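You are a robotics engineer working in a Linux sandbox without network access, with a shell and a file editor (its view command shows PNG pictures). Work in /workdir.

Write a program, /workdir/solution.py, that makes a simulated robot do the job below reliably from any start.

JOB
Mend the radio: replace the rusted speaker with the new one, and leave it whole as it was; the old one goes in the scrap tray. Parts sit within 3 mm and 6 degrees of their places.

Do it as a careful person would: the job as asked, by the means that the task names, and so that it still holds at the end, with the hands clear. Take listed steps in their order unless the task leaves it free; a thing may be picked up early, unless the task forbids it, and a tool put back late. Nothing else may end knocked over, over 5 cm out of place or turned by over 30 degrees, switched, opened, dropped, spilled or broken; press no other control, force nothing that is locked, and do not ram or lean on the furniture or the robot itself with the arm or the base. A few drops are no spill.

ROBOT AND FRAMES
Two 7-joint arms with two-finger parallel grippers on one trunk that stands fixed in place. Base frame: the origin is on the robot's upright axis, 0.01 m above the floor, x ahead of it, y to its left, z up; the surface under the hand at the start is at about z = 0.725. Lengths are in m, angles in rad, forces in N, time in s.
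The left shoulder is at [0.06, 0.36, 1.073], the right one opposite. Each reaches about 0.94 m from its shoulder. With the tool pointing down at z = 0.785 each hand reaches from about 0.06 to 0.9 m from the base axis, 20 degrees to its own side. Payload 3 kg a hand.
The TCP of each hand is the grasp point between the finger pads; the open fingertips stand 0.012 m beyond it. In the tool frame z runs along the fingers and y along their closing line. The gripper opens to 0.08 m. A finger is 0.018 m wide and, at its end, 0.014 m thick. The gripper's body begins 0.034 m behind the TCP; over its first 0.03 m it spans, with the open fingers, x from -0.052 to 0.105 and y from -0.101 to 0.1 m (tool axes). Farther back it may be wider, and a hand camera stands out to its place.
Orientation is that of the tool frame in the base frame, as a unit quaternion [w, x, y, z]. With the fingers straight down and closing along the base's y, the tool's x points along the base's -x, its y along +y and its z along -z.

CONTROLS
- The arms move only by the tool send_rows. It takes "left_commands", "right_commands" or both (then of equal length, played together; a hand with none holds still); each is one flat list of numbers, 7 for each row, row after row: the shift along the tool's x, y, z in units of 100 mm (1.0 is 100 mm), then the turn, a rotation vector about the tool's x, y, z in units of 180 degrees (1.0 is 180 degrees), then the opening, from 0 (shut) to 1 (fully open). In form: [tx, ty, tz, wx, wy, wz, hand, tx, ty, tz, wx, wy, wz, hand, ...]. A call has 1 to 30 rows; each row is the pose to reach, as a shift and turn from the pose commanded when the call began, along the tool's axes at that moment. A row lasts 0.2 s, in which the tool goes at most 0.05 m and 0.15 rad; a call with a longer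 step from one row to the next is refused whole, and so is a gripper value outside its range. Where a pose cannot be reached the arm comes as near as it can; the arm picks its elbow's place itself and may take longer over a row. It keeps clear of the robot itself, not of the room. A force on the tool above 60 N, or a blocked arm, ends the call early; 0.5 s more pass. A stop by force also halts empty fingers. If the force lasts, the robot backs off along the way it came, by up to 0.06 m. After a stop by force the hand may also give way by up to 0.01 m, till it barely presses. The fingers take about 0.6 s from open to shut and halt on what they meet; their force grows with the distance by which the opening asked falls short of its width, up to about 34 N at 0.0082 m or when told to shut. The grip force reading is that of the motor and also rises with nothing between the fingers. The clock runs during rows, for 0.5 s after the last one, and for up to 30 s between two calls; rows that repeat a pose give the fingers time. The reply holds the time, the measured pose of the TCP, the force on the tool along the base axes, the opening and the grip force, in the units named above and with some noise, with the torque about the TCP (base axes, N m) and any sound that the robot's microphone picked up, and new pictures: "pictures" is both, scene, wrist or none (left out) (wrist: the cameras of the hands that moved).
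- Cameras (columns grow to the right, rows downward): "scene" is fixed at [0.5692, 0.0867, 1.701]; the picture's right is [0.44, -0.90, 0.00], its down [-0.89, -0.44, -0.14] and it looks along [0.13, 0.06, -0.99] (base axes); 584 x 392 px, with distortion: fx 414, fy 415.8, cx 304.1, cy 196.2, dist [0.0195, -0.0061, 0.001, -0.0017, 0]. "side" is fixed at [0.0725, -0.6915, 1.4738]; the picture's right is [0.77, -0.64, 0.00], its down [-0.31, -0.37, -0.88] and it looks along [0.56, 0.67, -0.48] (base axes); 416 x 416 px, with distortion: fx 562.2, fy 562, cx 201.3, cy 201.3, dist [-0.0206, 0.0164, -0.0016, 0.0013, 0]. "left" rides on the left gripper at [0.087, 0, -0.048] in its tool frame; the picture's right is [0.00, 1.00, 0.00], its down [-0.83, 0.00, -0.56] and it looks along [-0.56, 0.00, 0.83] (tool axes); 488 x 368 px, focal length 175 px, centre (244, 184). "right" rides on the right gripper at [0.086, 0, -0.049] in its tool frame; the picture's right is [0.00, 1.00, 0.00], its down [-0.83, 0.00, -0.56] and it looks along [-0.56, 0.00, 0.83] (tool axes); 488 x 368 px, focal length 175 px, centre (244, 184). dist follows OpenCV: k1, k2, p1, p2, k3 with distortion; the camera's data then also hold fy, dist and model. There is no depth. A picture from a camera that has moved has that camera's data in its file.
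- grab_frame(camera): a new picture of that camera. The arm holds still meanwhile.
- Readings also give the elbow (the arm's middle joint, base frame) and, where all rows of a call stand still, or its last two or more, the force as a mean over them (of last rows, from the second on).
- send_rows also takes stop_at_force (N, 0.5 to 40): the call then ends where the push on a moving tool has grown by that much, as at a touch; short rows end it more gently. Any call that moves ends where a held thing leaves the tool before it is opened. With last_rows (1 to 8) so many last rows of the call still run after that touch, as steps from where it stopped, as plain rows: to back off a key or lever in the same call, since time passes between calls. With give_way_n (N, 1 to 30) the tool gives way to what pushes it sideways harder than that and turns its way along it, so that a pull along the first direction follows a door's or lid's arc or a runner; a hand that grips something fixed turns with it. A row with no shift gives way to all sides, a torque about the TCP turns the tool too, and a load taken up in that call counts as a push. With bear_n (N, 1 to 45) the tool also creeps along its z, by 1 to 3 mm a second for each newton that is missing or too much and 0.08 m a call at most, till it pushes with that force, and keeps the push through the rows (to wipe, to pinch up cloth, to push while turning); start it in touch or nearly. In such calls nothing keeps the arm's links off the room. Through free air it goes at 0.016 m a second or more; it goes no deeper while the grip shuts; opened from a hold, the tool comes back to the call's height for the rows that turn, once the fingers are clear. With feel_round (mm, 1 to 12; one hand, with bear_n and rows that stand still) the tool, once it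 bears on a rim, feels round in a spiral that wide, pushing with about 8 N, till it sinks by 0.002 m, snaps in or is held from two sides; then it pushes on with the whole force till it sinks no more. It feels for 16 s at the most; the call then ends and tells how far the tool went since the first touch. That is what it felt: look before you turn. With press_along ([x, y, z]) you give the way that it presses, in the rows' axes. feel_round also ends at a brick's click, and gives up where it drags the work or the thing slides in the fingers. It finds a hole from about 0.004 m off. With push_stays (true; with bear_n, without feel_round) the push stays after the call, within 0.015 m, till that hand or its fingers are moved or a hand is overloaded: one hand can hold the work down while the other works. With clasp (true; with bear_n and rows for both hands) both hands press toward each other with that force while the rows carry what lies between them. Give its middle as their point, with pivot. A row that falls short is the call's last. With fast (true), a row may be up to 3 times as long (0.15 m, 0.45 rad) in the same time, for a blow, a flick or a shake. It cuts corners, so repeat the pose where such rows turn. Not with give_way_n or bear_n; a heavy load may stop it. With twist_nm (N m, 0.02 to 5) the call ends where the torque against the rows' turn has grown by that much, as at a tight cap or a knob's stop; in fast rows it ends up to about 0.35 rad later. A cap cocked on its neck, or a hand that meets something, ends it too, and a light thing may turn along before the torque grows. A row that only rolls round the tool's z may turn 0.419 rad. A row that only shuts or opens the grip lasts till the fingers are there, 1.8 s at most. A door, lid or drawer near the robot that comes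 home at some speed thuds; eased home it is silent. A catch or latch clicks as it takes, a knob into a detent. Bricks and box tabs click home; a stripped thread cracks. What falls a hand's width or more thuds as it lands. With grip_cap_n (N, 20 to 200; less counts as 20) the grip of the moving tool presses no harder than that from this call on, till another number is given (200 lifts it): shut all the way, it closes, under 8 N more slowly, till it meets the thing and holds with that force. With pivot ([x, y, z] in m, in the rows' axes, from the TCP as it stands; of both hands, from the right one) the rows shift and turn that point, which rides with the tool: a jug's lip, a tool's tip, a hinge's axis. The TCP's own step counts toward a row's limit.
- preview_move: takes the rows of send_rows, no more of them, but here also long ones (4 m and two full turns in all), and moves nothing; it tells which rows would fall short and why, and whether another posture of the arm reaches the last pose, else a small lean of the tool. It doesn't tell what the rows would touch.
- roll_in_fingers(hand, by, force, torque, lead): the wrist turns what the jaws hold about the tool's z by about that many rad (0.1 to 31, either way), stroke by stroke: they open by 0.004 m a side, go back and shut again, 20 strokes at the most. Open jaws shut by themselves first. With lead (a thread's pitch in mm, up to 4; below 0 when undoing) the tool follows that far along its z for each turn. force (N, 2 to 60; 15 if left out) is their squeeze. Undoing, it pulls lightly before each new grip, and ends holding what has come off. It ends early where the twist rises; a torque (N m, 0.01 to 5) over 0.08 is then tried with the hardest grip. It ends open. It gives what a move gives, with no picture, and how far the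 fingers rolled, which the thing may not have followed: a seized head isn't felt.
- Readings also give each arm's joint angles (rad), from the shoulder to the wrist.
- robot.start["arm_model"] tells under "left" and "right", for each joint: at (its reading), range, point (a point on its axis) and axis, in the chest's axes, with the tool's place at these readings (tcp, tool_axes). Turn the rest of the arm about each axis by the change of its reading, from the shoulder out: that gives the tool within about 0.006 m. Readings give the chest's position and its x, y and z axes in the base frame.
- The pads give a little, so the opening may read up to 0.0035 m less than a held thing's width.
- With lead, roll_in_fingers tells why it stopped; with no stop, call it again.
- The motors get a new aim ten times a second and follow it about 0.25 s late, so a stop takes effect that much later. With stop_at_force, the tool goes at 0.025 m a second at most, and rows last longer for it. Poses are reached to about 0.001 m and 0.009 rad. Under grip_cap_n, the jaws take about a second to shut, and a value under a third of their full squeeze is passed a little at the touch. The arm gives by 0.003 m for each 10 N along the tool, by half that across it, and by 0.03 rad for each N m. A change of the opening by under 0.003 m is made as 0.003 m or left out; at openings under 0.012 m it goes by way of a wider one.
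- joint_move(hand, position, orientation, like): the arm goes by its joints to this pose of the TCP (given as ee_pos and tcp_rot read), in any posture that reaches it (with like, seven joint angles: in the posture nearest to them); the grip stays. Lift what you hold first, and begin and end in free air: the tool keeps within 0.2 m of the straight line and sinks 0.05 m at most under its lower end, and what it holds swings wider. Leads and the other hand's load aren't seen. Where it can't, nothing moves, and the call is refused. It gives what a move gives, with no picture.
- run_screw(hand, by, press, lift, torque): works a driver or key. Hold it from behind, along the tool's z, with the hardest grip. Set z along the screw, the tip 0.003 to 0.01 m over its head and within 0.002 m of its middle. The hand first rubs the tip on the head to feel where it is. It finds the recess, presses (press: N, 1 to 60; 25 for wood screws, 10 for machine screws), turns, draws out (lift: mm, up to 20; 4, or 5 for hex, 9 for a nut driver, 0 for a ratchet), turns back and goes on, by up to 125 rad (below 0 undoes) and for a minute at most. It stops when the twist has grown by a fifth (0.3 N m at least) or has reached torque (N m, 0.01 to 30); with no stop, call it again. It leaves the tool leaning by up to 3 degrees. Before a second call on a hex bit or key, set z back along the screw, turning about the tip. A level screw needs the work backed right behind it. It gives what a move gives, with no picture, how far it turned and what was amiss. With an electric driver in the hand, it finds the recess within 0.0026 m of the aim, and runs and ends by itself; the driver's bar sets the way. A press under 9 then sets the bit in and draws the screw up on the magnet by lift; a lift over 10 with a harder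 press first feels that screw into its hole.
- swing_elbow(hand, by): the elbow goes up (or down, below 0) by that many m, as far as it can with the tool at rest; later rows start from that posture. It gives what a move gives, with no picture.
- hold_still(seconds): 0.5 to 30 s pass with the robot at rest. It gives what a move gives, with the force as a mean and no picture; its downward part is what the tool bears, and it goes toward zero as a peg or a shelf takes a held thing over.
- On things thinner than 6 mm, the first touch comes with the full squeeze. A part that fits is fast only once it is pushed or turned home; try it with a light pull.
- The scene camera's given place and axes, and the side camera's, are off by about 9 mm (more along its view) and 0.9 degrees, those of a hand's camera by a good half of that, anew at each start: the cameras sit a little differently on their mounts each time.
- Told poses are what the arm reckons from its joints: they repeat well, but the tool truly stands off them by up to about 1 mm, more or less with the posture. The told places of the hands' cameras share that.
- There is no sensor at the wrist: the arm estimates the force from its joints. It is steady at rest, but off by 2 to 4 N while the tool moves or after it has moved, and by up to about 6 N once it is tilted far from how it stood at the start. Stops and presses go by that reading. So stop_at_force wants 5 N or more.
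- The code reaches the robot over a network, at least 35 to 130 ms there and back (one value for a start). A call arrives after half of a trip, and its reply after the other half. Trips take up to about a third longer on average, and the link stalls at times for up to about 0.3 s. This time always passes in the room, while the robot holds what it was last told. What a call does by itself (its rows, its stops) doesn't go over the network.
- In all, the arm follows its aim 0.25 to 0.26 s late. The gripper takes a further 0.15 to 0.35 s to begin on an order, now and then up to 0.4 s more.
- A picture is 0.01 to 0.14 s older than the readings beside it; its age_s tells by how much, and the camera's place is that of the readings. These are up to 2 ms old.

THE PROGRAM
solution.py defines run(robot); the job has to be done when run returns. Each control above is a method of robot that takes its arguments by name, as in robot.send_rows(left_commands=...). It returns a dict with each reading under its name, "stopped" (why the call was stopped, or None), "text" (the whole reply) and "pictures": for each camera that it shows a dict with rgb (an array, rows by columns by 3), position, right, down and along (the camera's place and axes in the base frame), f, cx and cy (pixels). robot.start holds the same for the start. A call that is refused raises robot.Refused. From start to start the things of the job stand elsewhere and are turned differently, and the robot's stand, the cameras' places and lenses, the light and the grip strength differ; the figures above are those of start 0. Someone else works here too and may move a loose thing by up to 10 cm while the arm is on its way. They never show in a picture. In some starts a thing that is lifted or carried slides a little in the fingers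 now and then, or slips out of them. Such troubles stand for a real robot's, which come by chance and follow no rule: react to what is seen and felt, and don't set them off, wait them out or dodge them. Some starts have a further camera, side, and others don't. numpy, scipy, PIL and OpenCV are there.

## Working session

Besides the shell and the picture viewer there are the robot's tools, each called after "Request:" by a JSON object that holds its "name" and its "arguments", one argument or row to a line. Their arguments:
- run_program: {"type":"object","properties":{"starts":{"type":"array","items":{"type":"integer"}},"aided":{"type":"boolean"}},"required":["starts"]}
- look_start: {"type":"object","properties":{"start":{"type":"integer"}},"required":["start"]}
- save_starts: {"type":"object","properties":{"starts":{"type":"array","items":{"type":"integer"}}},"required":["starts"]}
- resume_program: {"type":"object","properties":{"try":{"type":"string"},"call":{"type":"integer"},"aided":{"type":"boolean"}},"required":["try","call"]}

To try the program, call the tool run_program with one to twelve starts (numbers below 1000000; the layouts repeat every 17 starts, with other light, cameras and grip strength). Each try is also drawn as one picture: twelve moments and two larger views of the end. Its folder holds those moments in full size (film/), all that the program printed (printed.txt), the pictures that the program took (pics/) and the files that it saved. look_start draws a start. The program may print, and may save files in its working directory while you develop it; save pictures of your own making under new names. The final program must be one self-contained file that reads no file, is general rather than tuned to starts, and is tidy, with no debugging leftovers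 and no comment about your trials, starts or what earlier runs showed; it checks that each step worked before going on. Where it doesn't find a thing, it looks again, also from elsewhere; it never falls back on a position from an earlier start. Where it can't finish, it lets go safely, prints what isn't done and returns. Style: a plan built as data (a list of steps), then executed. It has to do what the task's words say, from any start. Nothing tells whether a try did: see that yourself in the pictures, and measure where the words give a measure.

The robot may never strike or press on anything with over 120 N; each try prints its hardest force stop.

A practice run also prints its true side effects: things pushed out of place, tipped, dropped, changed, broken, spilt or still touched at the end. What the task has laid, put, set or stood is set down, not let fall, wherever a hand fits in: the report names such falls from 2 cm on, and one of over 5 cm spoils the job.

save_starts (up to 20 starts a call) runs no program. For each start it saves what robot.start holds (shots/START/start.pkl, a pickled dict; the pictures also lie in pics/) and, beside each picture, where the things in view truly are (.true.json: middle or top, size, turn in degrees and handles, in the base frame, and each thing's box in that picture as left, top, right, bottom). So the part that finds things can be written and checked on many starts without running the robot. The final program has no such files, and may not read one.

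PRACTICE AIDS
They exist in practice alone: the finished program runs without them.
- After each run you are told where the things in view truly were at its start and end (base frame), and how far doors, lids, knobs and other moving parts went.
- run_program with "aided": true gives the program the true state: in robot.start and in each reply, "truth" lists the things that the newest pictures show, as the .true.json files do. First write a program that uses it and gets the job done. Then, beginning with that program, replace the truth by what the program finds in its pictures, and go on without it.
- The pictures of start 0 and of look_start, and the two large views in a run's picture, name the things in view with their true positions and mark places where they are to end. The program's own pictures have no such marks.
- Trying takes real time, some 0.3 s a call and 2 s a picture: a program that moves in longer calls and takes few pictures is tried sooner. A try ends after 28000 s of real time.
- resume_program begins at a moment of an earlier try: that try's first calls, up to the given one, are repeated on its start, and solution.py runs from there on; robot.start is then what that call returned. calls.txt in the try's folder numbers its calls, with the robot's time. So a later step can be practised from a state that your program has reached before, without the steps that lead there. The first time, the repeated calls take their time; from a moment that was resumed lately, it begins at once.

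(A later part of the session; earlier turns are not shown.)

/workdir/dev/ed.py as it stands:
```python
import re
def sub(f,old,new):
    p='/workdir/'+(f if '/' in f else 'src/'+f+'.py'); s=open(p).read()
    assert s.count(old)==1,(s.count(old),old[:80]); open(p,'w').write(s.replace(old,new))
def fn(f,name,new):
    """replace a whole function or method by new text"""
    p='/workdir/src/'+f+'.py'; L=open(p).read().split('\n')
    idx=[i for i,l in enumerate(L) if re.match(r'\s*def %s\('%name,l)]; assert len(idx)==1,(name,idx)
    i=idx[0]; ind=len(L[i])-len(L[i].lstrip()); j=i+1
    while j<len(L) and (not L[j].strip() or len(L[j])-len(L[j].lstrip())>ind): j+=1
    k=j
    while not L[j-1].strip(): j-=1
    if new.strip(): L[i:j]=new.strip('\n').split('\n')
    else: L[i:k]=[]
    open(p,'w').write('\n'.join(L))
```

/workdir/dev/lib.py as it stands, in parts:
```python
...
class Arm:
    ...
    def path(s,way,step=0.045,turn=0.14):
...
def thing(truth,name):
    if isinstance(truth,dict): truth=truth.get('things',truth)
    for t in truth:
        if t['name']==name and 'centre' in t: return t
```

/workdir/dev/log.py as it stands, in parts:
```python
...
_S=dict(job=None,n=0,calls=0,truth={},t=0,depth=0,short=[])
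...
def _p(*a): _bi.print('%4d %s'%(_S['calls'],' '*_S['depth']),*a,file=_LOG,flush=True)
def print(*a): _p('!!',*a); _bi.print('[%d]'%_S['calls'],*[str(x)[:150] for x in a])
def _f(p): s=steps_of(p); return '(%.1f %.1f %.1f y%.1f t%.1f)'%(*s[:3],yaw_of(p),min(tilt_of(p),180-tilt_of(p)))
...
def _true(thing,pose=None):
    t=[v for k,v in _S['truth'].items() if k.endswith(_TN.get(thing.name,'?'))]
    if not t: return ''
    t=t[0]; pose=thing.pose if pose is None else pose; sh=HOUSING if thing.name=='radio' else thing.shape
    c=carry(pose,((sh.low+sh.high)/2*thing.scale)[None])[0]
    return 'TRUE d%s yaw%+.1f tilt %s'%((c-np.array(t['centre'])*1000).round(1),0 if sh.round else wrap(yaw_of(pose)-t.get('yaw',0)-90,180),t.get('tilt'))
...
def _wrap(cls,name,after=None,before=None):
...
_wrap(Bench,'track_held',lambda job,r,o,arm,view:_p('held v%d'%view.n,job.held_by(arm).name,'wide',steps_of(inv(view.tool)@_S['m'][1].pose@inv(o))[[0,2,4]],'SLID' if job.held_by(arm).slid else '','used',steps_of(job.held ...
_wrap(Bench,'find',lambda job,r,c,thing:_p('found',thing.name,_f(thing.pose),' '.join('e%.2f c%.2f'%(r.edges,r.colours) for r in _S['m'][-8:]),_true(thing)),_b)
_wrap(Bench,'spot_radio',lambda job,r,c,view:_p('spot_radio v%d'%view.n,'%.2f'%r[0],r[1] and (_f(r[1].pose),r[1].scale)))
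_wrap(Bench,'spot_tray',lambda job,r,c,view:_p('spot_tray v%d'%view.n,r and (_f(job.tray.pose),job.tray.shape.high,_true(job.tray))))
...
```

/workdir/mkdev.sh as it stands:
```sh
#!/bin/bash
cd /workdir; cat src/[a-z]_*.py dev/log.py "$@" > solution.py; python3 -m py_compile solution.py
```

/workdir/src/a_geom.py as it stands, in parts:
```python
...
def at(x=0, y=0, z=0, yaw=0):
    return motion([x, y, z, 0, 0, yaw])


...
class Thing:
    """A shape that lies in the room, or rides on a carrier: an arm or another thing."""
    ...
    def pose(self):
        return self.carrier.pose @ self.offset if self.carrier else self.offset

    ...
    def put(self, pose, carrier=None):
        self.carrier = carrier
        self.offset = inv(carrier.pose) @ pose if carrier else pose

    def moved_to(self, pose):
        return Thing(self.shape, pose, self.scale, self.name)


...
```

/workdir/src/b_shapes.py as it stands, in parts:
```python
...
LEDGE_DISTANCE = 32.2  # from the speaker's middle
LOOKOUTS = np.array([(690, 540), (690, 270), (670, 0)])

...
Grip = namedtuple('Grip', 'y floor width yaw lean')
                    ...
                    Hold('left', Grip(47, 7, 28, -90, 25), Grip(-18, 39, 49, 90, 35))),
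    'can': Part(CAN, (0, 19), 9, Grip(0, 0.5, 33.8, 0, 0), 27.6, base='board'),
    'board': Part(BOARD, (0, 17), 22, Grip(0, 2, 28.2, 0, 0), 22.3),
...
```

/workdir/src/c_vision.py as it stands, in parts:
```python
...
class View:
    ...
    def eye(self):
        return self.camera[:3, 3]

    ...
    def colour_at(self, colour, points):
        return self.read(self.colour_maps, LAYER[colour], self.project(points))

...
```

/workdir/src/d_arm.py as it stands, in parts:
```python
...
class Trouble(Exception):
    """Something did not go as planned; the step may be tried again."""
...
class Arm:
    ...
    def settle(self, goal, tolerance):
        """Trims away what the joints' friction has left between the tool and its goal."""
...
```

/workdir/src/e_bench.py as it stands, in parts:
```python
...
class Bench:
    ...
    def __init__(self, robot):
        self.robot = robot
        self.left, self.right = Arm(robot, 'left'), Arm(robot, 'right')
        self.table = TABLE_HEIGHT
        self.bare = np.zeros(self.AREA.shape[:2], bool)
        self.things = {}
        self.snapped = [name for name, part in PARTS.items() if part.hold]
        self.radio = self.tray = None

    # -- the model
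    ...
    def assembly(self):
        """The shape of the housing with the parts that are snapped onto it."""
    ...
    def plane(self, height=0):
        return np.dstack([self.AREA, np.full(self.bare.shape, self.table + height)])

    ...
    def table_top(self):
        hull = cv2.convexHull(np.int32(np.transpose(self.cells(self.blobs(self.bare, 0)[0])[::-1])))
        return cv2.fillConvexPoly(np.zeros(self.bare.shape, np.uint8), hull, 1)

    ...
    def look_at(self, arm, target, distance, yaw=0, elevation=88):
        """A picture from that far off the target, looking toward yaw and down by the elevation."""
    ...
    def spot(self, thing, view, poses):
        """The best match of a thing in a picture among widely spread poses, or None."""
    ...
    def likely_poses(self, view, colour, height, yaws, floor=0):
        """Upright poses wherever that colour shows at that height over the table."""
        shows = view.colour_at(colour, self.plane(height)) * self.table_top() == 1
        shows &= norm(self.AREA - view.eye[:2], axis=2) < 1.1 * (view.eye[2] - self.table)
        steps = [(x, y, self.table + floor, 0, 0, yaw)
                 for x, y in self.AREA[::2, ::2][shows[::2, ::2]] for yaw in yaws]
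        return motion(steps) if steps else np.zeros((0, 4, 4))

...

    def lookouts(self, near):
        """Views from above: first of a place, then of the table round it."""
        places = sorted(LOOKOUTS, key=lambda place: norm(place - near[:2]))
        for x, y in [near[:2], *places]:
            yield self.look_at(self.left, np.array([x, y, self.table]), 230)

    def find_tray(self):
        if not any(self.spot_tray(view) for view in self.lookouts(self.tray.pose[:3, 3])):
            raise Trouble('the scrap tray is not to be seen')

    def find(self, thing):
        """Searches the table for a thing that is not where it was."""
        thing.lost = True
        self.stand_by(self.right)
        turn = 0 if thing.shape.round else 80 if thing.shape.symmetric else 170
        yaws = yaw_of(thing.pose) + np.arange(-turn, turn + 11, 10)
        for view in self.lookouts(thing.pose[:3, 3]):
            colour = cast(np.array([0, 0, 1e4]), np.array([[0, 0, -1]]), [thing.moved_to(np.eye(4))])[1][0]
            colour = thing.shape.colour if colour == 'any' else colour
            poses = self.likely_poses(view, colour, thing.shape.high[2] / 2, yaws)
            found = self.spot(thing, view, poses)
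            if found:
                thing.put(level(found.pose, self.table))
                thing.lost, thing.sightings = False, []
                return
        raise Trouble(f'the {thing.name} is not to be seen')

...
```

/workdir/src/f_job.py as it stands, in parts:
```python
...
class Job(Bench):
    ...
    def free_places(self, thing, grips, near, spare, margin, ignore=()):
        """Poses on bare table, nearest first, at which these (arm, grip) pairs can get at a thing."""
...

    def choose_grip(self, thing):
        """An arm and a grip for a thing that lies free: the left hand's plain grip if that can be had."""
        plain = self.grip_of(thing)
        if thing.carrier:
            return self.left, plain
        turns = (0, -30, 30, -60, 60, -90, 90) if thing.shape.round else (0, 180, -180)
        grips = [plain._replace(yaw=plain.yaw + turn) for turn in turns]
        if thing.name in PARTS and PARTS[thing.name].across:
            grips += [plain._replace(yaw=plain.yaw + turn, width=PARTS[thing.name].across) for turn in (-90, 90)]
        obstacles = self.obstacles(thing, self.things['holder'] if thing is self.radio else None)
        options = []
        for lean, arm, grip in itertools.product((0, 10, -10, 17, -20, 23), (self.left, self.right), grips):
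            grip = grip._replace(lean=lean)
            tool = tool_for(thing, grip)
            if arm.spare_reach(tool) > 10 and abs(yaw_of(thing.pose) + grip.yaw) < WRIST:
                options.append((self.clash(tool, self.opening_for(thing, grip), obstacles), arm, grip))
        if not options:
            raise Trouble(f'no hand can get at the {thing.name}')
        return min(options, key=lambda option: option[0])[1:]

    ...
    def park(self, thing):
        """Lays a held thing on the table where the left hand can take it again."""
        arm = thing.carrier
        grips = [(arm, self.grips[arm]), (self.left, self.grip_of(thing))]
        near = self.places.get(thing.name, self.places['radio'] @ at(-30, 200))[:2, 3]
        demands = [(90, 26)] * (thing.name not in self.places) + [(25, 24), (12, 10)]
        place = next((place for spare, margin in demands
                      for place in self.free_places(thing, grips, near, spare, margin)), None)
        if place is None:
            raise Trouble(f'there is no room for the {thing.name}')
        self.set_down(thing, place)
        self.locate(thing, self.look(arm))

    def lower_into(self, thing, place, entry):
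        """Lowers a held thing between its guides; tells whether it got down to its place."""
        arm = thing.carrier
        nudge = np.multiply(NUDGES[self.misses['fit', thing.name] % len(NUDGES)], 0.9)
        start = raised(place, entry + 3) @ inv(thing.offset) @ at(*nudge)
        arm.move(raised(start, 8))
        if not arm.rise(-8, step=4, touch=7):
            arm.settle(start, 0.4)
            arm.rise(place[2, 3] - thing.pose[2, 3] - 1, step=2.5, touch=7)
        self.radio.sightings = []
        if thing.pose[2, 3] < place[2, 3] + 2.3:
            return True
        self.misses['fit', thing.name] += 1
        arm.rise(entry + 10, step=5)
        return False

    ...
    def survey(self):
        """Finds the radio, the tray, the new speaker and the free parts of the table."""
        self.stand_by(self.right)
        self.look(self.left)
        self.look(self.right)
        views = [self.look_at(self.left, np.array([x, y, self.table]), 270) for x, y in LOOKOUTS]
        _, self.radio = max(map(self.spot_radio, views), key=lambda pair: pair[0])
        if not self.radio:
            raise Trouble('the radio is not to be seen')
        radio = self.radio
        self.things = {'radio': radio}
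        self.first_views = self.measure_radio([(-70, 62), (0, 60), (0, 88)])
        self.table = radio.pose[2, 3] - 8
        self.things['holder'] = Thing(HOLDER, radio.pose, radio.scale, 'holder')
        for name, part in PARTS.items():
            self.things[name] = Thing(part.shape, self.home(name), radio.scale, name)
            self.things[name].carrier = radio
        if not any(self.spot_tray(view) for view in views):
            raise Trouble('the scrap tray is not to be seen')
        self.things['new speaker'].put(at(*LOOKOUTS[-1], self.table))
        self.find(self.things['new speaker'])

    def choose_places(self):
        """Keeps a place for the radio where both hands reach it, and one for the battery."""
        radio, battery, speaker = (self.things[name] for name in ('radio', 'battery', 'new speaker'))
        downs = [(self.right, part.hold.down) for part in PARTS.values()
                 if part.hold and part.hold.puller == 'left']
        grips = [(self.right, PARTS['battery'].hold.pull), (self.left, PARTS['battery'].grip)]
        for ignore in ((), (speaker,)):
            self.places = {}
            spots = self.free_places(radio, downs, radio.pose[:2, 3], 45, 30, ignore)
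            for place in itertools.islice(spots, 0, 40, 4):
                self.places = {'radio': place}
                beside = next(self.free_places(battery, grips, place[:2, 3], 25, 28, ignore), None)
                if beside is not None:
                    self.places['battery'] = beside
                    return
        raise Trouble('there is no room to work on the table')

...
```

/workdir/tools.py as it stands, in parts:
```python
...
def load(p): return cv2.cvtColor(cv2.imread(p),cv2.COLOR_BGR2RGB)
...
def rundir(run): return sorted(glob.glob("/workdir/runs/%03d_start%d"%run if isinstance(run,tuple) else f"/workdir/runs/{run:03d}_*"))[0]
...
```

View /workdir/tmp/a.png

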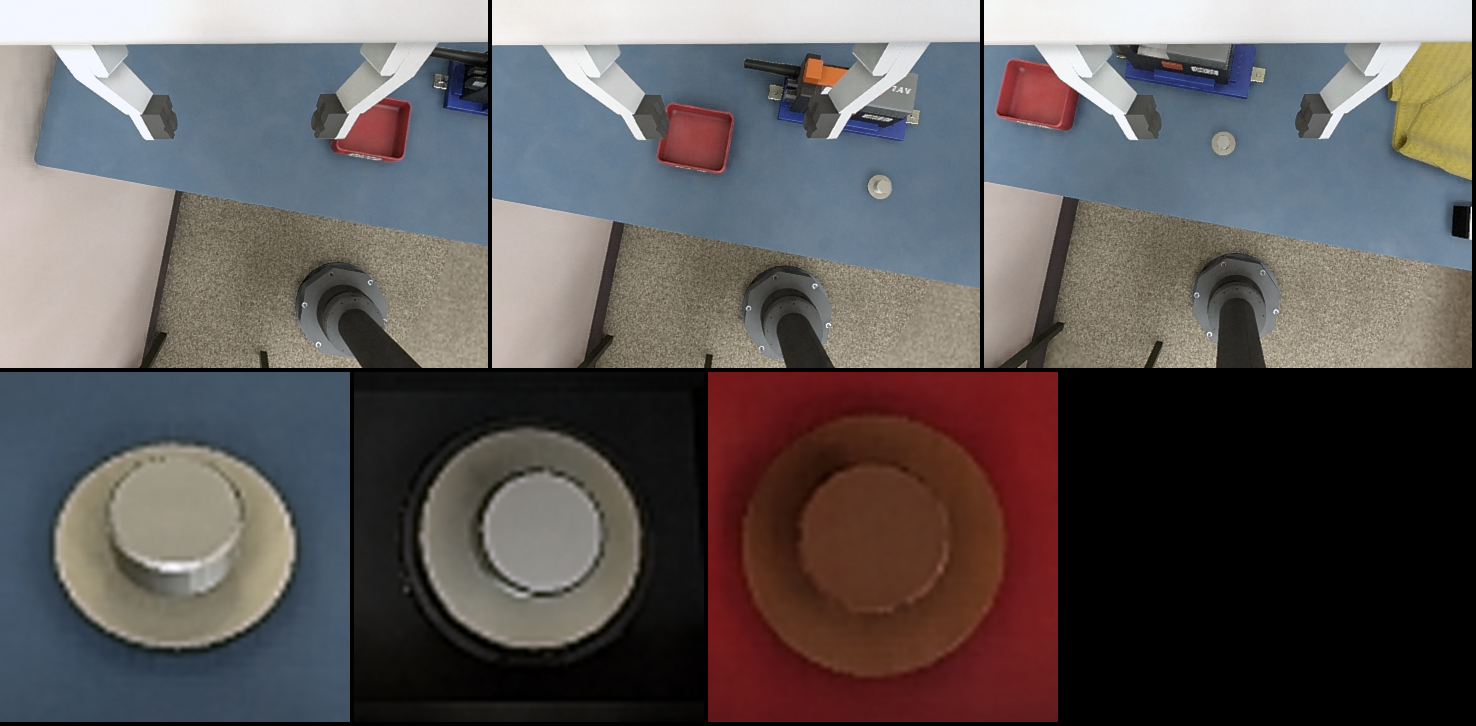

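```bash
cd /workdir && sed -n '/STEP put in can/,$p' runs/024_start5/log.txt | grep -vE 'let_go' | sed 's/single \[[^]]*\] //; s/used \[[^]]*\] //; s/aim \[[^]]*\] //; s/  */ /g' | cut -c1-170; grep -E 'settle' runs/024_start5/log.txt | awk '{printf "%s ",$4}'; grep still runs/024_start5/log.txt | grep -o 'e[01]\.[0-9]*' | tr '\n' ' '; grep let_go runs/024_start5/log.txt | head -8 | cut -c1-70
```

```text
 289 == STEP put in can t=423 real 343 cpu 20
 291 track v67 can True (605.6 472.2 732.9 y-2.8 t0.0) joint [-0.11 -0.06 0.15] e1.00 c0.82 e1.00 c0.83 TRUE d[-0.4 -0.8 -0.7] yaw+0.2 tilt 0
 293 settle left 0 [ 0.8 0.23 -1.37 0.24 0.34 0.01] spare 238
 294 still v68 can True e0.89 c0.74 TRUE d[-0.4 -0.8 -0.7] yaw+0.2 tilt 0
 296 grasp can left (0, 0.5, 33.8, 0, 0) dw 0.2 off [ 1.81 0.28 -1.08]
 298 held v69 can wide [-0.39 0.13 -2.15] e0.86 c0.76 e0.96 c0.75 TRUE d[ 0.4 -0.4 -0.5] yaw+0.2 tilt 0
 300 held v70 can wide [ 0.1 -0.05 -1.15] e0.89 c0.81 e1.00 c0.80 TRUE d[ 0.1 0.1 -0.8] yaw+0.3 tilt 0
 300 track v70 radio True (671.4 170.1 732.9 y-2.4 t0.0) joint [0.24 0.26 0.15] e0.91 c0.66 e0.91 c0.66 TRUE d[ 0.3 0.4 -0.6] yaw-0.4 tilt 0
 312 settle left 10 [ 0.28 0.22 -0.23 0. -0.05 -0.28] spare 158
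 313 lower_into can True touch at [ 0.32 -0.92 -0.12 0.01 -0.07 -0.16]
 317 track v71 radio True (671.4 166.9 732.9 y-2.3 t0.0) joint [ 0.12 -3.21 0.14] e0.87 c0.63 e0.87 c0.63 TRUE d[ 0.1 0.2 -0.6] yaw-0.3 tilt 0
 317 track v71 can True (672.2 165.0 751.9 y-3.1 t0.0) joint [ 0.27 -1.25 -0.79] e1.00 c0.98 e1.00 c0.98 TRUE d[ 0.2 -1. -0.7] yaw-0.1 tilt 0
 317 == STEP put in chassis t=457 real 368 cpu 22
 319 track v72 chassis True (645.0 599.6 732.9 y-2.7 t0.0) joint [-0.14 0.06 0.04] e0.98 c0.94 e0.98 c0.95 TRUE d[-0. -1.4 -0.1] yaw-0.7 tilt 0
 322 settle left 1 [-0.39 -0.35 -0.17 0.24 0.08 0.07] spare 152
 323 still v73 chassis True e0.97 c0.93 TRUE d[-0. -1.4 -0.1] yaw-0.7 tilt 0
 325 grasp chassis left (33, 7.2, 28, -90, 0) dw 0.2 off [-0.18 -0.16 -0.27]
 327 held v74 chassis wide [ 0.01 -0.37 0.2 ] e0.96 c0.86 e0.97 c0.85 TRUE d[-0.7 -0.8 -0.1] yaw+0.1 tilt 0
 329 held v75 chassis wide [ 0.11 -0.18 0.11] e0.99 c0.85 e0.99 c0.86 TRUE d[-0.4 -0.6 -0. ] yaw-0.5 tilt 0
 329 track v75 radio True (672.0 166.8 732.9 y-1.6 t0.0) joint [ 0.68 -0.07 0.69] e0.53 c0.58 e0.54 c0.58 TRUE d[ 0.2 0.1 -0.6] yaw+0.4 tilt 0
 338 settle left 7 [ 0.01 0.16 -0.01 0.04 0.44 0.1 ] spare 169
 339 lower_into chassis True touch at [ 0.36 0.49 1.32 -0.04 0.05 0.1 ]
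 343 track v76 radio True (674.0 167.6 732.9 y-1.3 t0.0) joint [1.95 0.86 0.35] e0.76 c0.78 e0.76 c0.78 TRUE d[ 0.8 -0.1 -0.6] yaw+0.7 tilt 0
 343 track v76 chassis True (673.2 167.5 764.7 y-1.6 t0.0) joint [-0.78 -0.04 -0.37] e0.87 c0.93 e0.90 c0.93 TRUE d[ 0.2 -0.5 -1.3] yaw-0.6 tilt 0
 347 settle left 2 [ 0.24 -0.28 -0.27 0.08 -0.08 0. ] spare 159
 348 touch_down left dz 0.9
 350 text: ['heard: snap']
 350 bear_down left 19.4 heard: snap
 351 == STEP put in battery t=507 real 404 cpu 23
 353 track v77 battery True (755.7 31.8 732.9 y-3.2 t0.0) joint [-0.1 -0.27 0. ] e0.82 c0.92 e0.82 c0.93 TRUE d[-0.3 -0.2 -0.5] yaw-0.2 tilt 0
 357 settle left 2 [ 0.29 -0.79 0.02 0.32 -0.01 0.09] spare 31
 358 still v78 battery True e0.75 c0.86 TRUE d[-0.3 -0.2 -0.5] yaw-0.2 tilt 0
 360 grasp battery left (0, 5, 58, -90, 0) dw -0.9 off [ 0.1 -0.58 -0.17]
 362 held v79 battery wide [-0.94 0.26 -0.15] e0.76 c0.80 e0.77 c0.80 TRUE d[-1.2 -0.7 -0.6] yaw-0.3 tilt 0
 364 held v80 battery wide [-0.24 0.12 -0.01] e0.80 c0.89 e0.81 c0.89 TRUE d[-0.3 -0.3 -0.5] yaw-0.2 tilt 0
 364 track v80 radio True (673.5 166.4 732.9 y-1.9 t0.0) joint [-0.53 -1.14 -0.64] e0.84 c0.59 e0.83 c0.57 TRUE d[-0.1 -1.2 -0.6] yaw-0.9 tilt 0
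 368 settle left 2 [-0.06 0.02 0.33 -0.11 0.12 0.18] spare 154
 369 lower_into battery True touch at [ 1.09 -0.57 0.94 -0.2 0.03 0.18]
 373 track v81 radio True (674.3 166.6 732.9 y-1.2 t0.0) joint [0.81 0.19 0.71] e0.86 c0.70 e0.90 c0.71 TRUE d[ 0. -0.1 -0.6] yaw-0.2 tilt 0
 373 track v81 battery True (673.7 142.2 767.6 y-1.7 t0.0) joint [-0.02 0.22 -0.54] e0.82 c0.93 e0.82 c0.93 TRUE d[-0.3 0.2 -1.8] yaw+0.3 tilt 0
 377 settle left 2 [-0.58 -0.34 0.12 0.24 -0.25 0.1 ] spare 153
 378 touch_down left dz 1.1
 379 text: ['heard: snap']
 379 bear_down left 10.1 heard: snap
 380 == STEP put in clip t=550 real 433 cpu 24
 382 track v82 clip True (597.4 367.8 732.9 y-2.6 t0.0) joint [0.19 0.54 0.24] e0.91 c0.94 e0.74 c0.93 TRUE d[-0.6 -1.2 -0.2] yaw-0.6 tilt 0
 386 settle left 2 [ 0.21 -0.28 -0.07 0.12 0.23 -0.11] spare 253
 387 still v83 clip True e0.92 c0.81 TRUE d[-0.6 -1.2 -0.2] yaw-0.6 tilt 0
 389 grasp clip left (45.6, 3, 20.2, 0, 0) dw -0.5 off [0.13 0.03 0.03]
 391 held v84 clip wide [ 0.45 -1.2 0.57] e0.91 c0.79 e1.00 c0.76 TRUE d[ 0.6 0.1 -0.3] yaw-0.0 tilt 0
 393 held v85 clip wide [ 1.13 -1.08 0.85] e0.92 c0.80 e1.00 c0.76 TRUE d[-0.2 -0.2 -0.2] yaw+0.5 tilt 0
 393 track v85 radio True (673.7 166.2 732.9 y-1.2 t0.0) joint [-0.58 -0.42 0. ] e0.88 c0.77 e0.88 c0.78 TRUE d[-0.6 -0.5 -0.6] yaw-0.2 tilt 0
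 397 settle left 2 [ 0.14 -0.32 0.28 -0.13 0.07 -0.04] spare 179
 398 lower_into clip True touch at [ 0.82 0.33 1.1 -0.01 -0.07 -0.04]
 402 track v86 radio True (674.3 166.1 732.9 y-1.3 t0.0) joint [ 0.6 -0.07 -0.08] e0.85 c0.71 e0.86 c0.70 TRUE d[ 0.1 -0.6 -0.6] yaw-0.3 tilt 0
 402 track v86 clip True (675.0 202.7 784.9 y-1.7 t0.0) joint [-0.07 1.31 -0.45] e0.91 c0.95 e0.87 c0.95 TRUE d[ 0. 0.7 -1.2] yaw-0.7 tilt 0
 405 settle left 1 [-0.11 -0.83 0.12 0.33 0.32 -0.07] spare 178
 406 touch_down left dz 1.7
 408 text: ['heard: snap']
 408 bear_down left 19.9 heard: snap
 409 == STEP radio to holder t=593 real 465 cpu 25
 411 track v87 radio True (673.9 166.0 732.9 y-1.4 t0.0) joint [-0.35 -0.12 -0.14] e0.81 c0.59 e0.81 c0.60 TRUE d[-0.1 -0.7 -0.6] yaw-0.4 tilt 0
 414 settle left 1 [ 0.48 -0.67 -0.28 0.4 -0.09 0.1 ] spare 171
 415 still v88 radio True e0.77 c0.58 TRUE d[-0.1 -0.7 -0.6] yaw-0.4 tilt 0
 417 grasp radio left (42, 23, 64, -90, 0) dw -0.1 off [ 0.18 -0.86 -0.37]
 419 held v89 radio wide [ 0.55 -0.24 0.83] e0.64 c0.41 e0.68 c0.40 TRUE d[-0.2 -0.1 0.2] yaw-0.9 tilt 0
 421 held v90 radio wide [0.52 0.01 0.47] e0.71 c0.32 e0.71 c0.34 TRUE d[-0.6 -0.2 -0.1] yaw-0.7 tilt 0
 430 settle left 7 [-0.05 0.27 -0.18 -0.23 0.1 0.12] spare 71
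 431 lower_into radio True touch at [-0.05 0.39 0.9 -0.11 0.23 0.12]
 435 track v91 radio True (783.9 221.8 740.9 y-2.6 t0.0) joint [ 0.4 -0.18 0.24] e0.90 c0.72 e0.90 c0.73 TRUE d[-0.1 -0.8 -0.6] yaw-0.6 tilt 0
 435 == STEP clear hands t=625 real 498 cpu 27
 436 !! The radio is mended.
0 1 1 0 0 0 1 2 2 4 5 3 9 1 2 2 4 0 10 1 7 2 2 2 2 2 2 1 1 7 e0.82 e0.95 e0.78 e0.99 e0.77 e0.98 e0.98 e0.93 e0.89 e0.97 e0.75 e0.92 e0.77   30  let_go radio (668.4 167.7 733.7 y-2.8 t0.0) held at [ 0.    0.  
  69  let_go clip (597.0 367.9 732.9 y-2.8 t0.0) held at [ 0.    0.   
  97  let_go battery (756.0 31.5 732.9 y-3.2 t0.0) held at [ 0.    0. 
 131  let_go chassis (645.1 600.1 732.9 y-2.6 t0.0) held at [ 0.    0.
 149  let_go can (605.6 472.2 732.9 y-2.6 t0.0) held at [-0.    0.    
 167  let_go board (598.4 7.3 732.9 y-2.6 t0.0) held at [ 0.    0.   -
 187  let_go ring (725.9 552.1 732.9 y-2.6 t0.0) held at [ 0.    0.   
 210  let_go old speaker (692.2 445.9 736.9 y0.2 t0.0) held at [-0.   
```

```bash
cd /workdir && cat > dev/hist.py <<'EOF'
import sys; sys.path.insert(0,'/workdir')
from tools import *
run=(int(sys.argv[1]),int(sys.argv[2])); last={}
for f in sorted(glob.glob(rundir(run)+'/v*.pkl')):
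    d=pickle.load(open(f,'rb'))
    for k,t in d['truth'].items():
        if any(a in k for a in sys.argv[3:]):
            s=([round(1000*c) for c in t['centre']],t.get('yaw'),t.get('tilt'))
            if last.get(k)!=s: print(f[-8:-4],d['call'],k,*s); last[k]=s
EOF
python3 dev/hist.py 24 5 tray leaflet; sed -n '/^30[1-9] \|^31[0-5] /p' runs/024_start5/moves.txt
```

```text
v001 2 scrap tray [693, 447, 744] -93.0 0
v004 7 radio service leaflet [976, 146, 861] -81.0 0
v051 214 scrap tray [695, 447, 744] -93.0 0
301 left lower_into 1 None False aim (673.6 169.3 784.1 y-2.5 t0.3) pose (675.1 169.7 782.9 y-2.2 t0.6) push 0.1 w 34.0
302 left rise 3 7 False aim (673.6 169.3 776.1 y-2.5 t0.3) pose (675.2 169.5 774.8 y-2.2 t0.6) push 0.5 w 34.0
303 left settle 1 None False aim (672.9 169.3 776.8 y-2.6 t0.2) pose (674.5 168.7 775.2 y-2.7 t0.3) push 0.8 w 34.0
304 left settle 1 None False aim (672.4 169.6 777.3 y-2.5 t0.2) pose (673.8 169.7 776.6 y-2.7 t0.3) push 1.1 w 34.0
305 left settle 1 None False aim (672.3 169.4 777.0 y-2.3 t0.2) pose (674.2 168.9 776.2 y-2.3 t0.5) push 1.0 w 34.0
306 left settle 1 None False aim (672.0 169.6 777.0 y-2.4 t0.1) pose (674.2 169.0 776.3 y-2.3 t0.5) push 1.0 w 34.0
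307 left settle 1 None False aim (671.8 169.8 776.9 y-2.5 t0.1) pose (673.9 170.1 776.1 y-2.3 t0.5) push 0.5 w 34.0
308 left settle 1 None False aim (671.6 169.4 776.9 y-2.6 t0.2) pose (673.9 170.0 776.0 y-2.3 t0.5) push 0.5 w 34.0
309 left settle 1 None False aim (671.5 169.1 777.0 y-2.7 t0.3) pose (673.0 169.4 776.3 y-2.3 t0.2) push 0.2 w 34.0
310 left settle 1 None False aim (671.8 169.0 776.9 y-2.8 t0.1) pose (673.6 168.7 776.0 y-2.6 t0.2) push -0.2 w 34.0
311 left settle 1 None False aim (671.8 169.3 776.9 y-2.7 t0.1) pose (673.7 170.0 775.8 y-2.6 t0.2) push 0.6 w 34.0
312 left settle 1 None False aim (671.8 169.0 777.1 y-2.6 t0.1) pose (673.9 169.1 775.9 y-2.7 t0.2) push -0.3 w 34.0
313 left rise 6 7 False aim (671.8 169.0 764.3 y-2.6 t0.1) pose (673.9 168.4 764.0 y-2.6 t0.3) push 2.6 w 34.0
314 left open_to 2 None False aim (671.8 169.0 764.3 y-2.6 t0.1) pose (674.3 168.7 764.7 y-2.6 t0.6) push 4.0 w 46.9
315 left rise 6 None False aim (671.8 169.0 809.3 y-2.6 t0.1) pose (673.5 168.9 808.7 y-2.6 t0.2) push -0.2 w 49.0
```

```bash
cd /workdir && cat > tmp/e.py <<'EOF'
import sys; sys.path.insert(0,'dev')
from ed import *
sub('b_shapes',"Grip(0, 0.5, 33.8, 0, 0)","Grip(0, 2.5, 33.8, 0, 0)")
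sub('b_shapes',"LOOKOUTS = np.array([(690, 540), (690, 270), (670, 0)])","LOOKOUTS = np.array([(740, 600), (750, 420), (750, 240), (740, 60), (700, -120)])")
sub('f_job',"arm.settle(start, 0.4)","arm.settle(start, 0.5)")
fn('e_bench','lookouts','''
    def lookouts(self, near=None):
        """Views from above: first of a place, then of the table round it."""
        places = LOOKOUTS if near is None else [near, *sorted(LOOKOUTS, key=lambda place: norm(place - near))]
        for x, y in places:
            yield self.look_at(self.left, np.array([x, y, self.table]), 260, elevation=74)
''')
sub('e_bench',"self.lookouts(self.tray.pose[:3, 3])","self.lookouts(self.tray.pose[:2, 3])")
sub('e_bench',"self.lookouts(thing.pose[:3, 3])","self.lookouts(thing.pose[:2, 3])")
sub('e_bench',"""        shows = view.colour_at(colour, self.plane(height)) * self.table_top() == 1
        shows &= norm(self.AREA - view.eye[:2], axis=2) < 1.1 * (view.eye[2] - self.table)
""","""        shows = view.colour_at(colour, self.plane(height)) * self.table_top() == 1
        shows &= norm(self.AREA - view.eye[:2], axis=2) < 1.3 * (view.eye[2] - self.table)
""")
fn('e_bench','spot_radio','''
    def find_radio(self, views):
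        """Looks closely wherever the clip's orange shows beside the holder's blue."""
        merit = 1
        for colour, height in (('blue', 8), ('orange', 62)):
            shows = sum(view.colour_at(colour, self.plane(height)) == 1 for view in views)
            merit = merit * cv2.GaussianBlur(np.float32(shows), (0, 0), 10)
        for yaw in (0, -40, 0):
            x, y = self.AREA.reshape(-1, 2)[merit.argmax()]
            view = self.look_at(self.left, np.array([x, y, self.table + 40]), 210, yaw, 68)
            poses = self.likely_poses(view, 'orange', 62, range(0, 360, 10), floor=8) @ at(y=-35)
            trials = [Thing(self.assembly(), np.eye(4), size, 'radio') for size in (0.86, 0.93, 1, 1.07, 1.14)]
            found = [(one, trial) for trial in trials for one in [self.spot(trial, view, poses)] if one]
            if found:
                one, trial = max(found, key=lambda pair: pair[0].edges + pair[0].colours)
                return trial.moved_to(one.pose)
            if yaw:
                merit[norm(self.AREA - (x, y), axis=2) < 100] = 0
        raise Trouble('the radio is not to be seen')
''')
sub('f_job',"""        views = [self.look_at(self.left, np.array([x, y, self.table]), 270) for x, y in LOOKOUTS]
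        _, self.radio = max(map(self.spot_radio, views), key=lambda pair: pair[0])
        if not self.radio:
            raise Trouble('the radio is not to be seen')
        radio = self.radio
        self.things = {'radio': radio}
""","""        self.things = {}
        views = list(self.lookouts())
        self.things['radio'] = self.radio = radio = self.find_radio(views)
""")
sub('f_job',"""        self.things['new speaker'].put(at(*LOOKOUTS[-1], self.table))
        self.find(self.things['new speaker'])
""","""        self.things['new speaker'].put(at(z=self.table))
        self.find(self.things['new speaker'], views[::-1])
""")
sub('e_bench',"def find(self, thing):","def find(self, thing, views=()):")
sub('e_bench',"for view in self.lookouts(thing.pose[:2, 3]):","for view in views or self.lookouts(thing.pose[:2, 3]):")
sub('f_job',"""        demands = [(90, 26)] * (thing.name not in self.places) + [(25, 24), (12, 10)]
        place = next((place for spare, margin in demands
                      for place in self.free_places(thing, grips, near, spare, margin)), None)
""","""        place = self.best_place(thing, grips, near)
""")
sub('f_job',"beside = next(self.free_places(battery, grips, place[:2, 3], 25, 28, ignore), None)","beside = self.best_place(battery, grips, place[:2, 3], ignore)")
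sub('f_job','''    def choose_grip(self''','''    def best_place(self, thing, grips, near, ignore=()):
        """A free place, well within reach and with room round it if there is one."""
        return next((place for spare, margin in ((90, 24), (55, 22), (25, 20), (12, 10))
                     for place in self.free_places(thing, grips, near, spare, margin, ignore)), None)

    def choose_grip(self''')
sub('dev/log.py',"_wrap(Bench,'spot_radio',lambda job,r,c,view:_p('spot_radio v%d'%view.n,'%.2f'%r[0],r[1] and (_f(r[1].pose),r[1].scale)))","_wrap(Bench,'find_radio',lambda job,r,c,views:_p('find_radio v%d'%_S['n'],_f(r.pose),r.scale,'best %.2f'%max(m.edges+m.colours for m in _S['m']),_true(r)))\n_wrap(Job,'choose_places',lambda job,r,c:_p('places',*[k+_f(p) for k,p in job.places.items()]))")
sub('dev/log.py',"lambda job,r,c,thing:_p('found'","lambda job,r,c,thing,*a:_p('found'")
EOF
python3 tmp/e.py && echo "del PLAN[5:]" > tmp/x.py && ./mkdev.sh tmp/x.py
```

```text
(no output)
```

Request:
{"name": "run_program", "arguments": {
  "starts": [0,1,2,3,12,13],
  "aided": true
}}

```text
start 0: the program ran to its end; ended at 65 s after 45 calls; force stops 0; side effects: none; picture: runs/025_start0/film.png
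truly, at the start (base frame, m): new speaker middle [0.674, 0.047, 0.732], turned -121.0 degrees; radio chassis middle [0.806, 0.1, 0.772], turned -100.0 degrees; flat battery pack middle [0.802, 0.077, 0.774], turned -100.0 degrees; belt clip middle [0.813, 0.133, 0.787], turned -100.0 degrees; scrap tray top [0.748, 0.334, 0.729], turned -100.0 degrees; scrap tray middle [0.748, 0.334, 0.736], turned -100.0 degrees; log book middle [0.546, -0.35, 0.734], turned -96.0 degrees
truly, at the end (base frame, m): new speaker middle [0.674, 0.047, 0.732], turned -121.0 degrees; radio chassis middle [0.604, -0.161, 0.764], turned -100.0 degrees; flat battery pack middle [0.6, -0.184, 0.766], turned -100.0 degrees; belt clip middle [0.61, -0.128, 0.78], turned -100.0 degrees; scrap tray top [0.748, 0.334, 0.729], turned -100.0 degrees; radio housing middle [0.612, -0.112, 0.753], turned -100.0 degrees; log book middle [0.546, -0.35, 0.734], turned -96.0 degrees; yellow t-shirt middle [0.709, -0.511, 0.73], its own corners (two of the hem, then the upper outer ends) [[0.967, -0.276, 0.727], [0.876, -0.765, 0.727], [0.52, -0.85, 0.728], [0.908, -0.246, 0.728]], the middle of its top edge [0.824, -0.622, 0.731], 61% lying open
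[45] The radio is mended.
calls 45 pics 20 sim 65 real 63

start 1: the program ran to its end; ended at 67 s after 45 calls; force stops 0; side effects: mend case was pushed out of place; picture: runs/025_start1/film.png
truly, at the start (base frame, m): new speaker middle [0.667, 0.008, 0.735], turned -93.0 degrees; radio chassis middle [0.81, 0.151, 0.775], turned -96.0 degrees; flat battery pack middle [0.808, 0.129, 0.776], turned -96.0 degrees; belt clip middle [0.813, 0.184, 0.79], turned -96.0 degrees; scrap tray top [0.733, 0.38, 0.733], turned -96.0 degrees; log book middle [0.587, -0.319, 0.738], turned -92.0 degrees; scrap tray middle [0.733, 0.38, 0.741], turned -96.0 degrees
truly, at the end (base frame, m): new speaker middle [0.667, 0.008, 0.735], turned -93.0 degrees; radio chassis middle [0.701, 0.128, 0.767], turned -96.0 degrees; flat battery pack middle [0.698, 0.106, 0.769], turned -96.0 degrees; belt clip middle [0.704, 0.161, 0.782], turned -96.0 degrees; scrap tray top [0.733, 0.38, 0.733], turned -96.0 degrees; radio housing middle [0.704, 0.177, 0.756], turned -96.0 degrees; log book middle [0.587, -0.319, 0.738], turned -92.0 degrees; scrap tray middle [0.733, 0.38, 0.741], turned -96.0 degrees; radio service leaflet middle [1.058, 0.224, 0.867], turned -80.0 degrees; yellow t-shirt middle [0.763, -0.466, 0.734], its own corners (two of the hem, then the upper outer ends) [[1.001, -0.209, 0.731], [0.951, -0.705, 0.731], [0.603, -0.819, 0.732], [0.94, -0.185, 0.732]], the middle of its top edge [0.888, -0.566, 0.735], 61% lying open
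[45] The radio is mended.
calls 45 pics 20 sim 67 real 59

start 2: the program ran to its end; ended at 114 s after 84 calls; force stops 0; side effects: none; picture: runs/025_start2/film.png
truly, at the start (base frame, m): new speaker middle [0.824, -0.044, 0.743], turned -110.0 degrees; radio chassis middle [0.807, 0.122, 0.784], turned -99.0 degrees; flat battery pack middle [0.803, 0.098, 0.786], turned -99.0 degrees; belt clip middle [0.812, 0.156, 0.8], turned -99.0 degrees; scrap tray top [0.742, 0.355, 0.74], turned -99.0 degrees; scrap tray middle [0.742, 0.355, 0.747], turned -99.0 degrees; log book middle [0.558, -0.335, 0.745], turned -95.0 degrees; radio housing middle [0.814, 0.173, 0.773], turned -99.0 degrees
truly, at the end (base frame, m): new speaker middle [0.594, -0.145, 0.743], turned -111.0 degrees; radio chassis middle [0.691, 0.104, 0.776], turned -99.0 degrees; flat battery pack middle [0.688, 0.08, 0.778], turned -99.0 degrees; belt clip middle [0.697, 0.137, 0.792], turned -99.0 degrees; scrap tray top [0.742, 0.355, 0.74], turned -99.0 degrees; radio housing middle [0.698, 0.155, 0.765], turned -99.0 degrees; log book middle [0.558, -0.335, 0.745], turned -95.0 degrees; scrap tray middle [0.742, 0.355, 0.747], turned -99.0 degrees; radio service leaflet middle [1.051, 0.115, 0.876], turned -97.0 degrees; yellow t-shirt middle [0.725, -0.492, 0.741], its own corners (two of the hem, then the upper outer ends) [[0.977, -0.249, 0.738], [0.899, -0.741, 0.738], [0.545, -0.835, 0.739], [0.917, -0.221, 0.739]], the middle of its top edge [0.843, -0.599, 0.742], 61% lying open
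[18] survey: the left hand fell short of its aim
[84] The radio is mended.
calls 84 pics 34 sim 114 real 93

start 3: the program ran to its end; ended at 92 s after 64 calls; force stops 0; side effects: none; picture: runs/025_start3/film.png
truly, at the start (base frame, m): new speaker middle [0.706, -0.091, 0.734], turned -126.0 degrees; radio chassis middle [0.815, 0.115, 0.776], turned -98.0 degrees; flat battery pack middle [0.811, 0.091, 0.778], turned -98.0 degrees; belt clip middle [0.82, 0.15, 0.793], turned -98.0 degrees; scrap tray top [0.748, 0.347, 0.732], turned -98.0 degrees; log book middle [0.57, -0.344, 0.737], turned -94.0 degrees; scrap tray middle [0.748, 0.347, 0.739], turned -98.0 degrees; radio housing middle [0.821, 0.167, 0.765], turned -98.0 degrees
truly, at the end (base frame, m): new speaker middle [0.613, 0.072, 0.734], turned -126.0 degrees; radio chassis middle [0.7, 0.086, 0.768], turned -98.0 degrees; flat battery pack middle [0.697, 0.062, 0.77], turned -98.0 degrees; belt clip middle [0.705, 0.121, 0.785], turned -98.0 degrees; scrap tray top [0.748, 0.347, 0.732], turned -98.0 degrees; radio housing middle [0.706, 0.138, 0.757], turned -98.0 degrees; log book middle [0.57, -0.344, 0.737], turned -94.0 degrees; scrap tray middle [0.748, 0.347, 0.739], turned -98.0 degrees; radio service leaflet middle [1.015, 0.03, 0.854], turned -95.0 degrees; yellow t-shirt middle [0.739, -0.499, 0.732], its own corners (two of the hem, then the upper outer ends) [[0.989, -0.254, 0.729], [0.916, -0.747, 0.729], [0.563, -0.845, 0.73], [0.928, -0.227, 0.73]], the middle of its top edge [0.859, -0.605, 0.734], 61% lying open
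[64] The radio is mended.
calls 64 pics 25 sim 92 real 74

start 12: the program ran to its end; ended at 66 s after 45 calls; force stops 0; side effects: none; picture: runs/025_start12/film.png
truly, at the start (base frame, m): new speaker middle [0.651, 0.037, 0.742], turned -125.0 degrees; radio chassis middle [0.79, 0.207, 0.787], turned -92.0 degrees; flat battery pack middle [0.789, 0.181, 0.789], turned -92.0 degrees; belt clip middle [0.791, 0.245, 0.805], turned -92.0 degrees; scrap tray top [0.698, 0.431, 0.739], turned -92.0 degrees; log book middle [0.599, -0.277, 0.744], turned -88.0 degrees; scrap tray middle [0.698, 0.431, 0.746], turned -92.0 degrees; radio housing middle [0.791, 0.263, 0.775], turned -92.0 degrees
truly, at the end (base frame, m): new speaker middle [0.651, 0.037, 0.742], turned -125.0 degrees; radio chassis middle [0.669, 0.168, 0.779], turned -92.0 degrees; flat battery pack middle [0.668, 0.142, 0.781], turned -92.0 degrees; belt clip middle [0.67, 0.206, 0.797], turned -92.0 degrees; scrap tray top [0.698, 0.431, 0.739], turned -92.0 degrees; radio housing middle [0.669, 0.224, 0.766], turned -92.0 degrees; scrap tray middle [0.698, 0.431, 0.746], turned -92.0 degrees; log book middle [0.599, -0.277, 0.744], turned -88.0 degrees; radio service leaflet middle [0.966, 0.214, 0.863], turned -101.0 degrees; yellow t-shirt middle [0.784, -0.412, 0.74], its own corners (two of the hem, then the upper outer ends) [[1.004, -0.14, 0.737], [0.988, -0.638, 0.737], [0.648, -0.775, 0.738], [0.941, -0.12, 0.738]], the middle of its top edge [0.915, -0.504, 0.741], 61% lying open
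[45] The radio is mended.
calls 45 pics 20 sim 66 real 61

start 13: the program ran to its end; ended at 35 s after 29 calls; force stops 0; side effects: none; picture: runs/025_start13/film.png
truly, at the start (base frame, m): new speaker middle [0.861, -0.049, 0.738], turned -109.0 degrees; radio chassis middle [0.822, 0.173, 0.782], turned -96.0 degrees; flat battery pack middle [0.819, 0.148, 0.784], turned -96.0 degrees; belt clip middle [0.826, 0.21, 0.8], turned -96.0 degrees; scrap tray top [0.746, 0.403, 0.735], turned -96.0 degrees; scrap tray middle [0.746, 0.403, 0.742], turned -96.0 degrees; log book middle [0.595, -0.295, 0.74], turned -92.0 degrees
truly, at the end (base frame, m): new speaker middle [0.861, -0.049, 0.738], turned -109.0 degrees; radio chassis middle [0.822, 0.173, 0.782], turned -96.0 degrees; flat battery pack middle [0.819, 0.148, 0.784], turned -96.0 degrees; belt clip middle [0.826, 0.21, 0.8], turned -96.0 degrees; scrap tray top [0.746, 0.403, 0.735], turned -96.0 degrees; radio housing middle [0.827, 0.228, 0.77], turned -96.0 degrees; scrap tray middle [0.746, 0.403, 0.742], turned -96.0 degrees; log book middle [0.595, -0.295, 0.74], turned -92.0 degrees; yellow t-shirt middle [0.77, -0.444, 0.735], its own corners (two of the hem, then the upper outer ends) [[1.01, -0.19, 0.732], [0.956, -0.684, 0.732], [0.606, -0.796, 0.734], [0.948, -0.164, 0.734]], the middle of its top edge [0.893, -0.545, 0.737], 61% lying open; radio service leaflet middle [1.136, 0.263, 0.857], turned -92.0 degrees
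[21] make handy new speaker: no hand can get at the new speaker
[23] make handy new speaker: no hand can get at the new speaker
[25] make handy new speaker: no hand can get at the new speaker
[27] make handy new speaker: no hand can get at the new speaker
[29] Not done: make handy new speaker, radio to work place, measure again
calls 29 pics 11 sim 35 real 31
```

```bash
cd /workdir; cat > lg.sh <<'EOF'
#!/bin/bash
# lg.sh run start pattern
grep -E "$3" /workdir/runs/$(printf %03d $1)_start$2/log.txt | sed 's/single \[[^]]*\] //; s/used \[[^]]*\] //; s/aim \[[^]]*\] //; s/  */ /g; s/ t0.0)/)/g; s/ tilt 0$//' | cut -c1-${4:-180}
EOF
chmod +x lg.sh; for s in 0 1 2 3 12 13; do echo "-- $s"; ./lg.sh 25 $s 'find_radio| radio \(.* s |found|places |grasp|!!'; done
```

```text
-- 0
 15 find_radio v8 (804.9 100.4 736.0 y-10.5) 0.93 best 1.63 TRUE d[-1.3 0.4 2.4] yaw-0.5
 21 radio (806.4 100.2 733.9 y-10.6) s 0.9326 lens [ 1.72 8.91 -3.9 -0.18 0.04 0.32] TRUE d[0.3 0.2 0.4] yaw-0.6
 21 found new speaker (674.2 46.3 725.9 y-0.0) e0.95 c0.83 e0.48 c0.69 e0.51 c0.70 e0.53 c0.64 e0.15 c0.61 e0.14 c0.71 TRUE d[ 0.2 -0.7 -0.3] yaw+0.0
 21 == STEP choose places t=27 real 26 cpu 4
 28 grasp radio left (42, 23, 64, -90, 0) dw -0.3 off [-0.22 -0.06 -0.23]
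 45 radio (604.3 -160.5 726.3 y-10.5) s 0.9327 lens [ 1.65 9.11 -4.01 -0.04 0.01 0.24] TRUE d[0.1 0.6 0.8] yaw-0.5
 45 !! The radio is mended.
-- 1
 15 find_radio v8 (811.3 151.8 735.8 y-5.7) 0.93 best 1.42 TRUE d[ 1. 1.3 -0.8] yaw+0.3
 21 radio (810.3 151.8 736.7 y-5.8) s 0.9202 lens [ 2.07 6.09 -3.43 0.34 -0.2 0.06] TRUE d[ 0. 0.8 -0.1] yaw+0.2
 21 found new speaker (667.6 8.8 728.7 y-0.0) e0.94 c0.85 e0.43 c0.75 e0.41 c0.69 e0.17 c0.68 e0.43 c0.66 e0.51 c0.67 TRUE d[ 0.6 0.8 -0.5] yaw+0.0
 21 == STEP choose places t=28 real 24 cpu 5
 28 grasp radio left (42, 23, 64, -90, 0) dw -0.5 off [ 0.58 0.25 -0.3 ]
 45 radio (700.7 128.6 729.4 y-5.8) s 0.9193 lens [ 2.37 6.28 -3.49 0.47 -0.34 0.1 ] TRUE d[0.5 0.4 0.6] yaw+0.2
 45 !! The radio is mended.
-- 2
 15 find_radio v8 (822.1 204.1 742.1 y169.8) 0.93 best 0.88 TRUE d[ 0.5 -17.9 -3.5] yaw-1.2
 18 !! survey: the left hand fell short of its aim
 34 find_radio v17 (809.5 120.9 737.2 y-9.0) 1 best 1.44 TRUE d[ 2.5 0.7 -6.3] yaw+0.0
 40 radio (807.9 122.7 743.8 y-8.9) s 0.9701 lens [-2.36 -0.63 -7.76 -0.41 0.13 -0.12] TRUE d[ 0.6 1. -0.6] yaw+0.1
 40 found new speaker (824.9 -42.9 735.8 y-0.0) e0.96 c0.81 e0.47 c0.71 e0.51 c0.69 e0.56 c0.63 e0.48 c0.69 e0.18 c0.73 TRUE d[ 0.9 1.1 -1.2] yaw+0.0
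 40 == STEP choose places t=50 real 41 cpu 5
 48 grasp new speaker right (0, 4, 21.7, 60, 17) dw -1.3 off [ 0.45 -0.17 0.1 ]
 67 grasp radio left (42, 23, 64, -90, 0) dw -0.9 off [-0.23 0.19 0. ]
 84 radio (691.9 104.3 736.0 y-8.9) s 0.9701 lens [-2.19 -0.49 -7.85 -0.33 0.02 -0.14] TRUE d[ 0.6 0.5 -0.4] yaw+0.1
 84 !! The radio is mended.
-- 3
 15 find_radio v8 (809.5 118.8 747.1 y-8.8) 0.93 best 1.70 TRUE d[-5.2 0.9 9.6] yaw-0.8
 21 radio (814.9 115.9 737.5 y-8.5) s 0.9788 lens [ 6.42 -3.23 -5.64 0.05 -0.38 -0.69] TRUE d[0.3 0.7 1.4] yaw-0.5
 21 found new speaker (706.5 -90.8 729.5 y10.0) e0.99 c0.93 e0.50 c0.65 e0.52 c0.71 e0.17 c0.62 e0.54 c0.62 e0.59 c0.67 TRUE d[0.5 0.2 1.6] yaw+0.0
 21 == STEP choose places t=27 real 23 cpu 5
 29 grasp new speaker right (0, 4, 21.7, 0, 0) dw -0.7 off [0.01 0.03 0.07]
 47 grasp radio left (42, 23, 64, -90, 0) dw -0.1 off [ 0.24 -0.48 0.18]
 64 radio (700.2 86.5 728.9 y-8.2) s 0.9822 lens [ 6.45 -2.85 -5.81 0.28 -0.47 -0.74] TRUE d[0.3 0.5 0.8] yaw-0.2
 64 !! The radio is mended.
-- 12
 15 find_radio v8 (792.1 208.1 741.1 y-1.6) 1.07 best 1.71 TRUE d[ 1.2 2.1 -2.3] yaw+0.4
 21 radio (790.6 207.8 744.5 y-1.9) s 1.0542 lens [ 5.68 3.53 16.5 -0.08 -0.32 0.64] TRUE d[0.1 1. 0.6] yaw+0.1
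 21 found new speaker (651.2 36.7 736.5 y-0.0) e0.96 c0.92 e0.45 c0.69 e0.45 c0.70 e0.44 c0.69 e0.60 c0.62 e0.55 c0.62 TRUE d[ 0.2 -0.3 1.1] yaw+0.0
 21 == STEP choose places t=29 real 26 cpu 6
 28 grasp radio left (42, 23, 64, -90, 0) dw -0.7 off [-0.46 -0.2 -0.07]
 45 radio (669.0 168.3 736.2 y-2.0) s 1.0539 lens [ 5.93 3.85 16.21 0.08 -0.67 0.56] TRUE d[0.5 0.4 1.3] yaw+0.0
 45 !! The radio is mended.
-- 13
 15 find_radio v8 (823.6 174.7 738.2 y-6.1) 1.07 best 1.46 TRUE d[ 1.2 3.5 -0.3] yaw-0.1
 21 radio (822.2 172.9 739.0 y-6.2) s 1.0433 lens [ 2.54 2.9 0.34 0.52 -0.28 0.66] TRUE d[-0.2 0.3 -0.2] yaw-0.2
 21 found new speaker (860.2 -51.0 731.0 y-0.0) e0.96 c0.92 e0.52 c0.68 e0.47 c0.75 e0.45 c0.64 e0.51 c0.67 e0.40 c0.64 TRUE d[-0.8 -2. -0.4] yaw+0.0
 21 == STEP choose places t=27 real 26 cpu 5
 21 !! make handy new speaker: no hand can get at the new speaker
 23 !! make handy new speaker: no hand can get at the new speaker
 25 !! make handy new speaker: no hand can get at the new speaker
 27 !! make handy new speaker: no hand can get at the new speaker
 29 !! Not done: make handy new speaker, radio to work place, measure again
```

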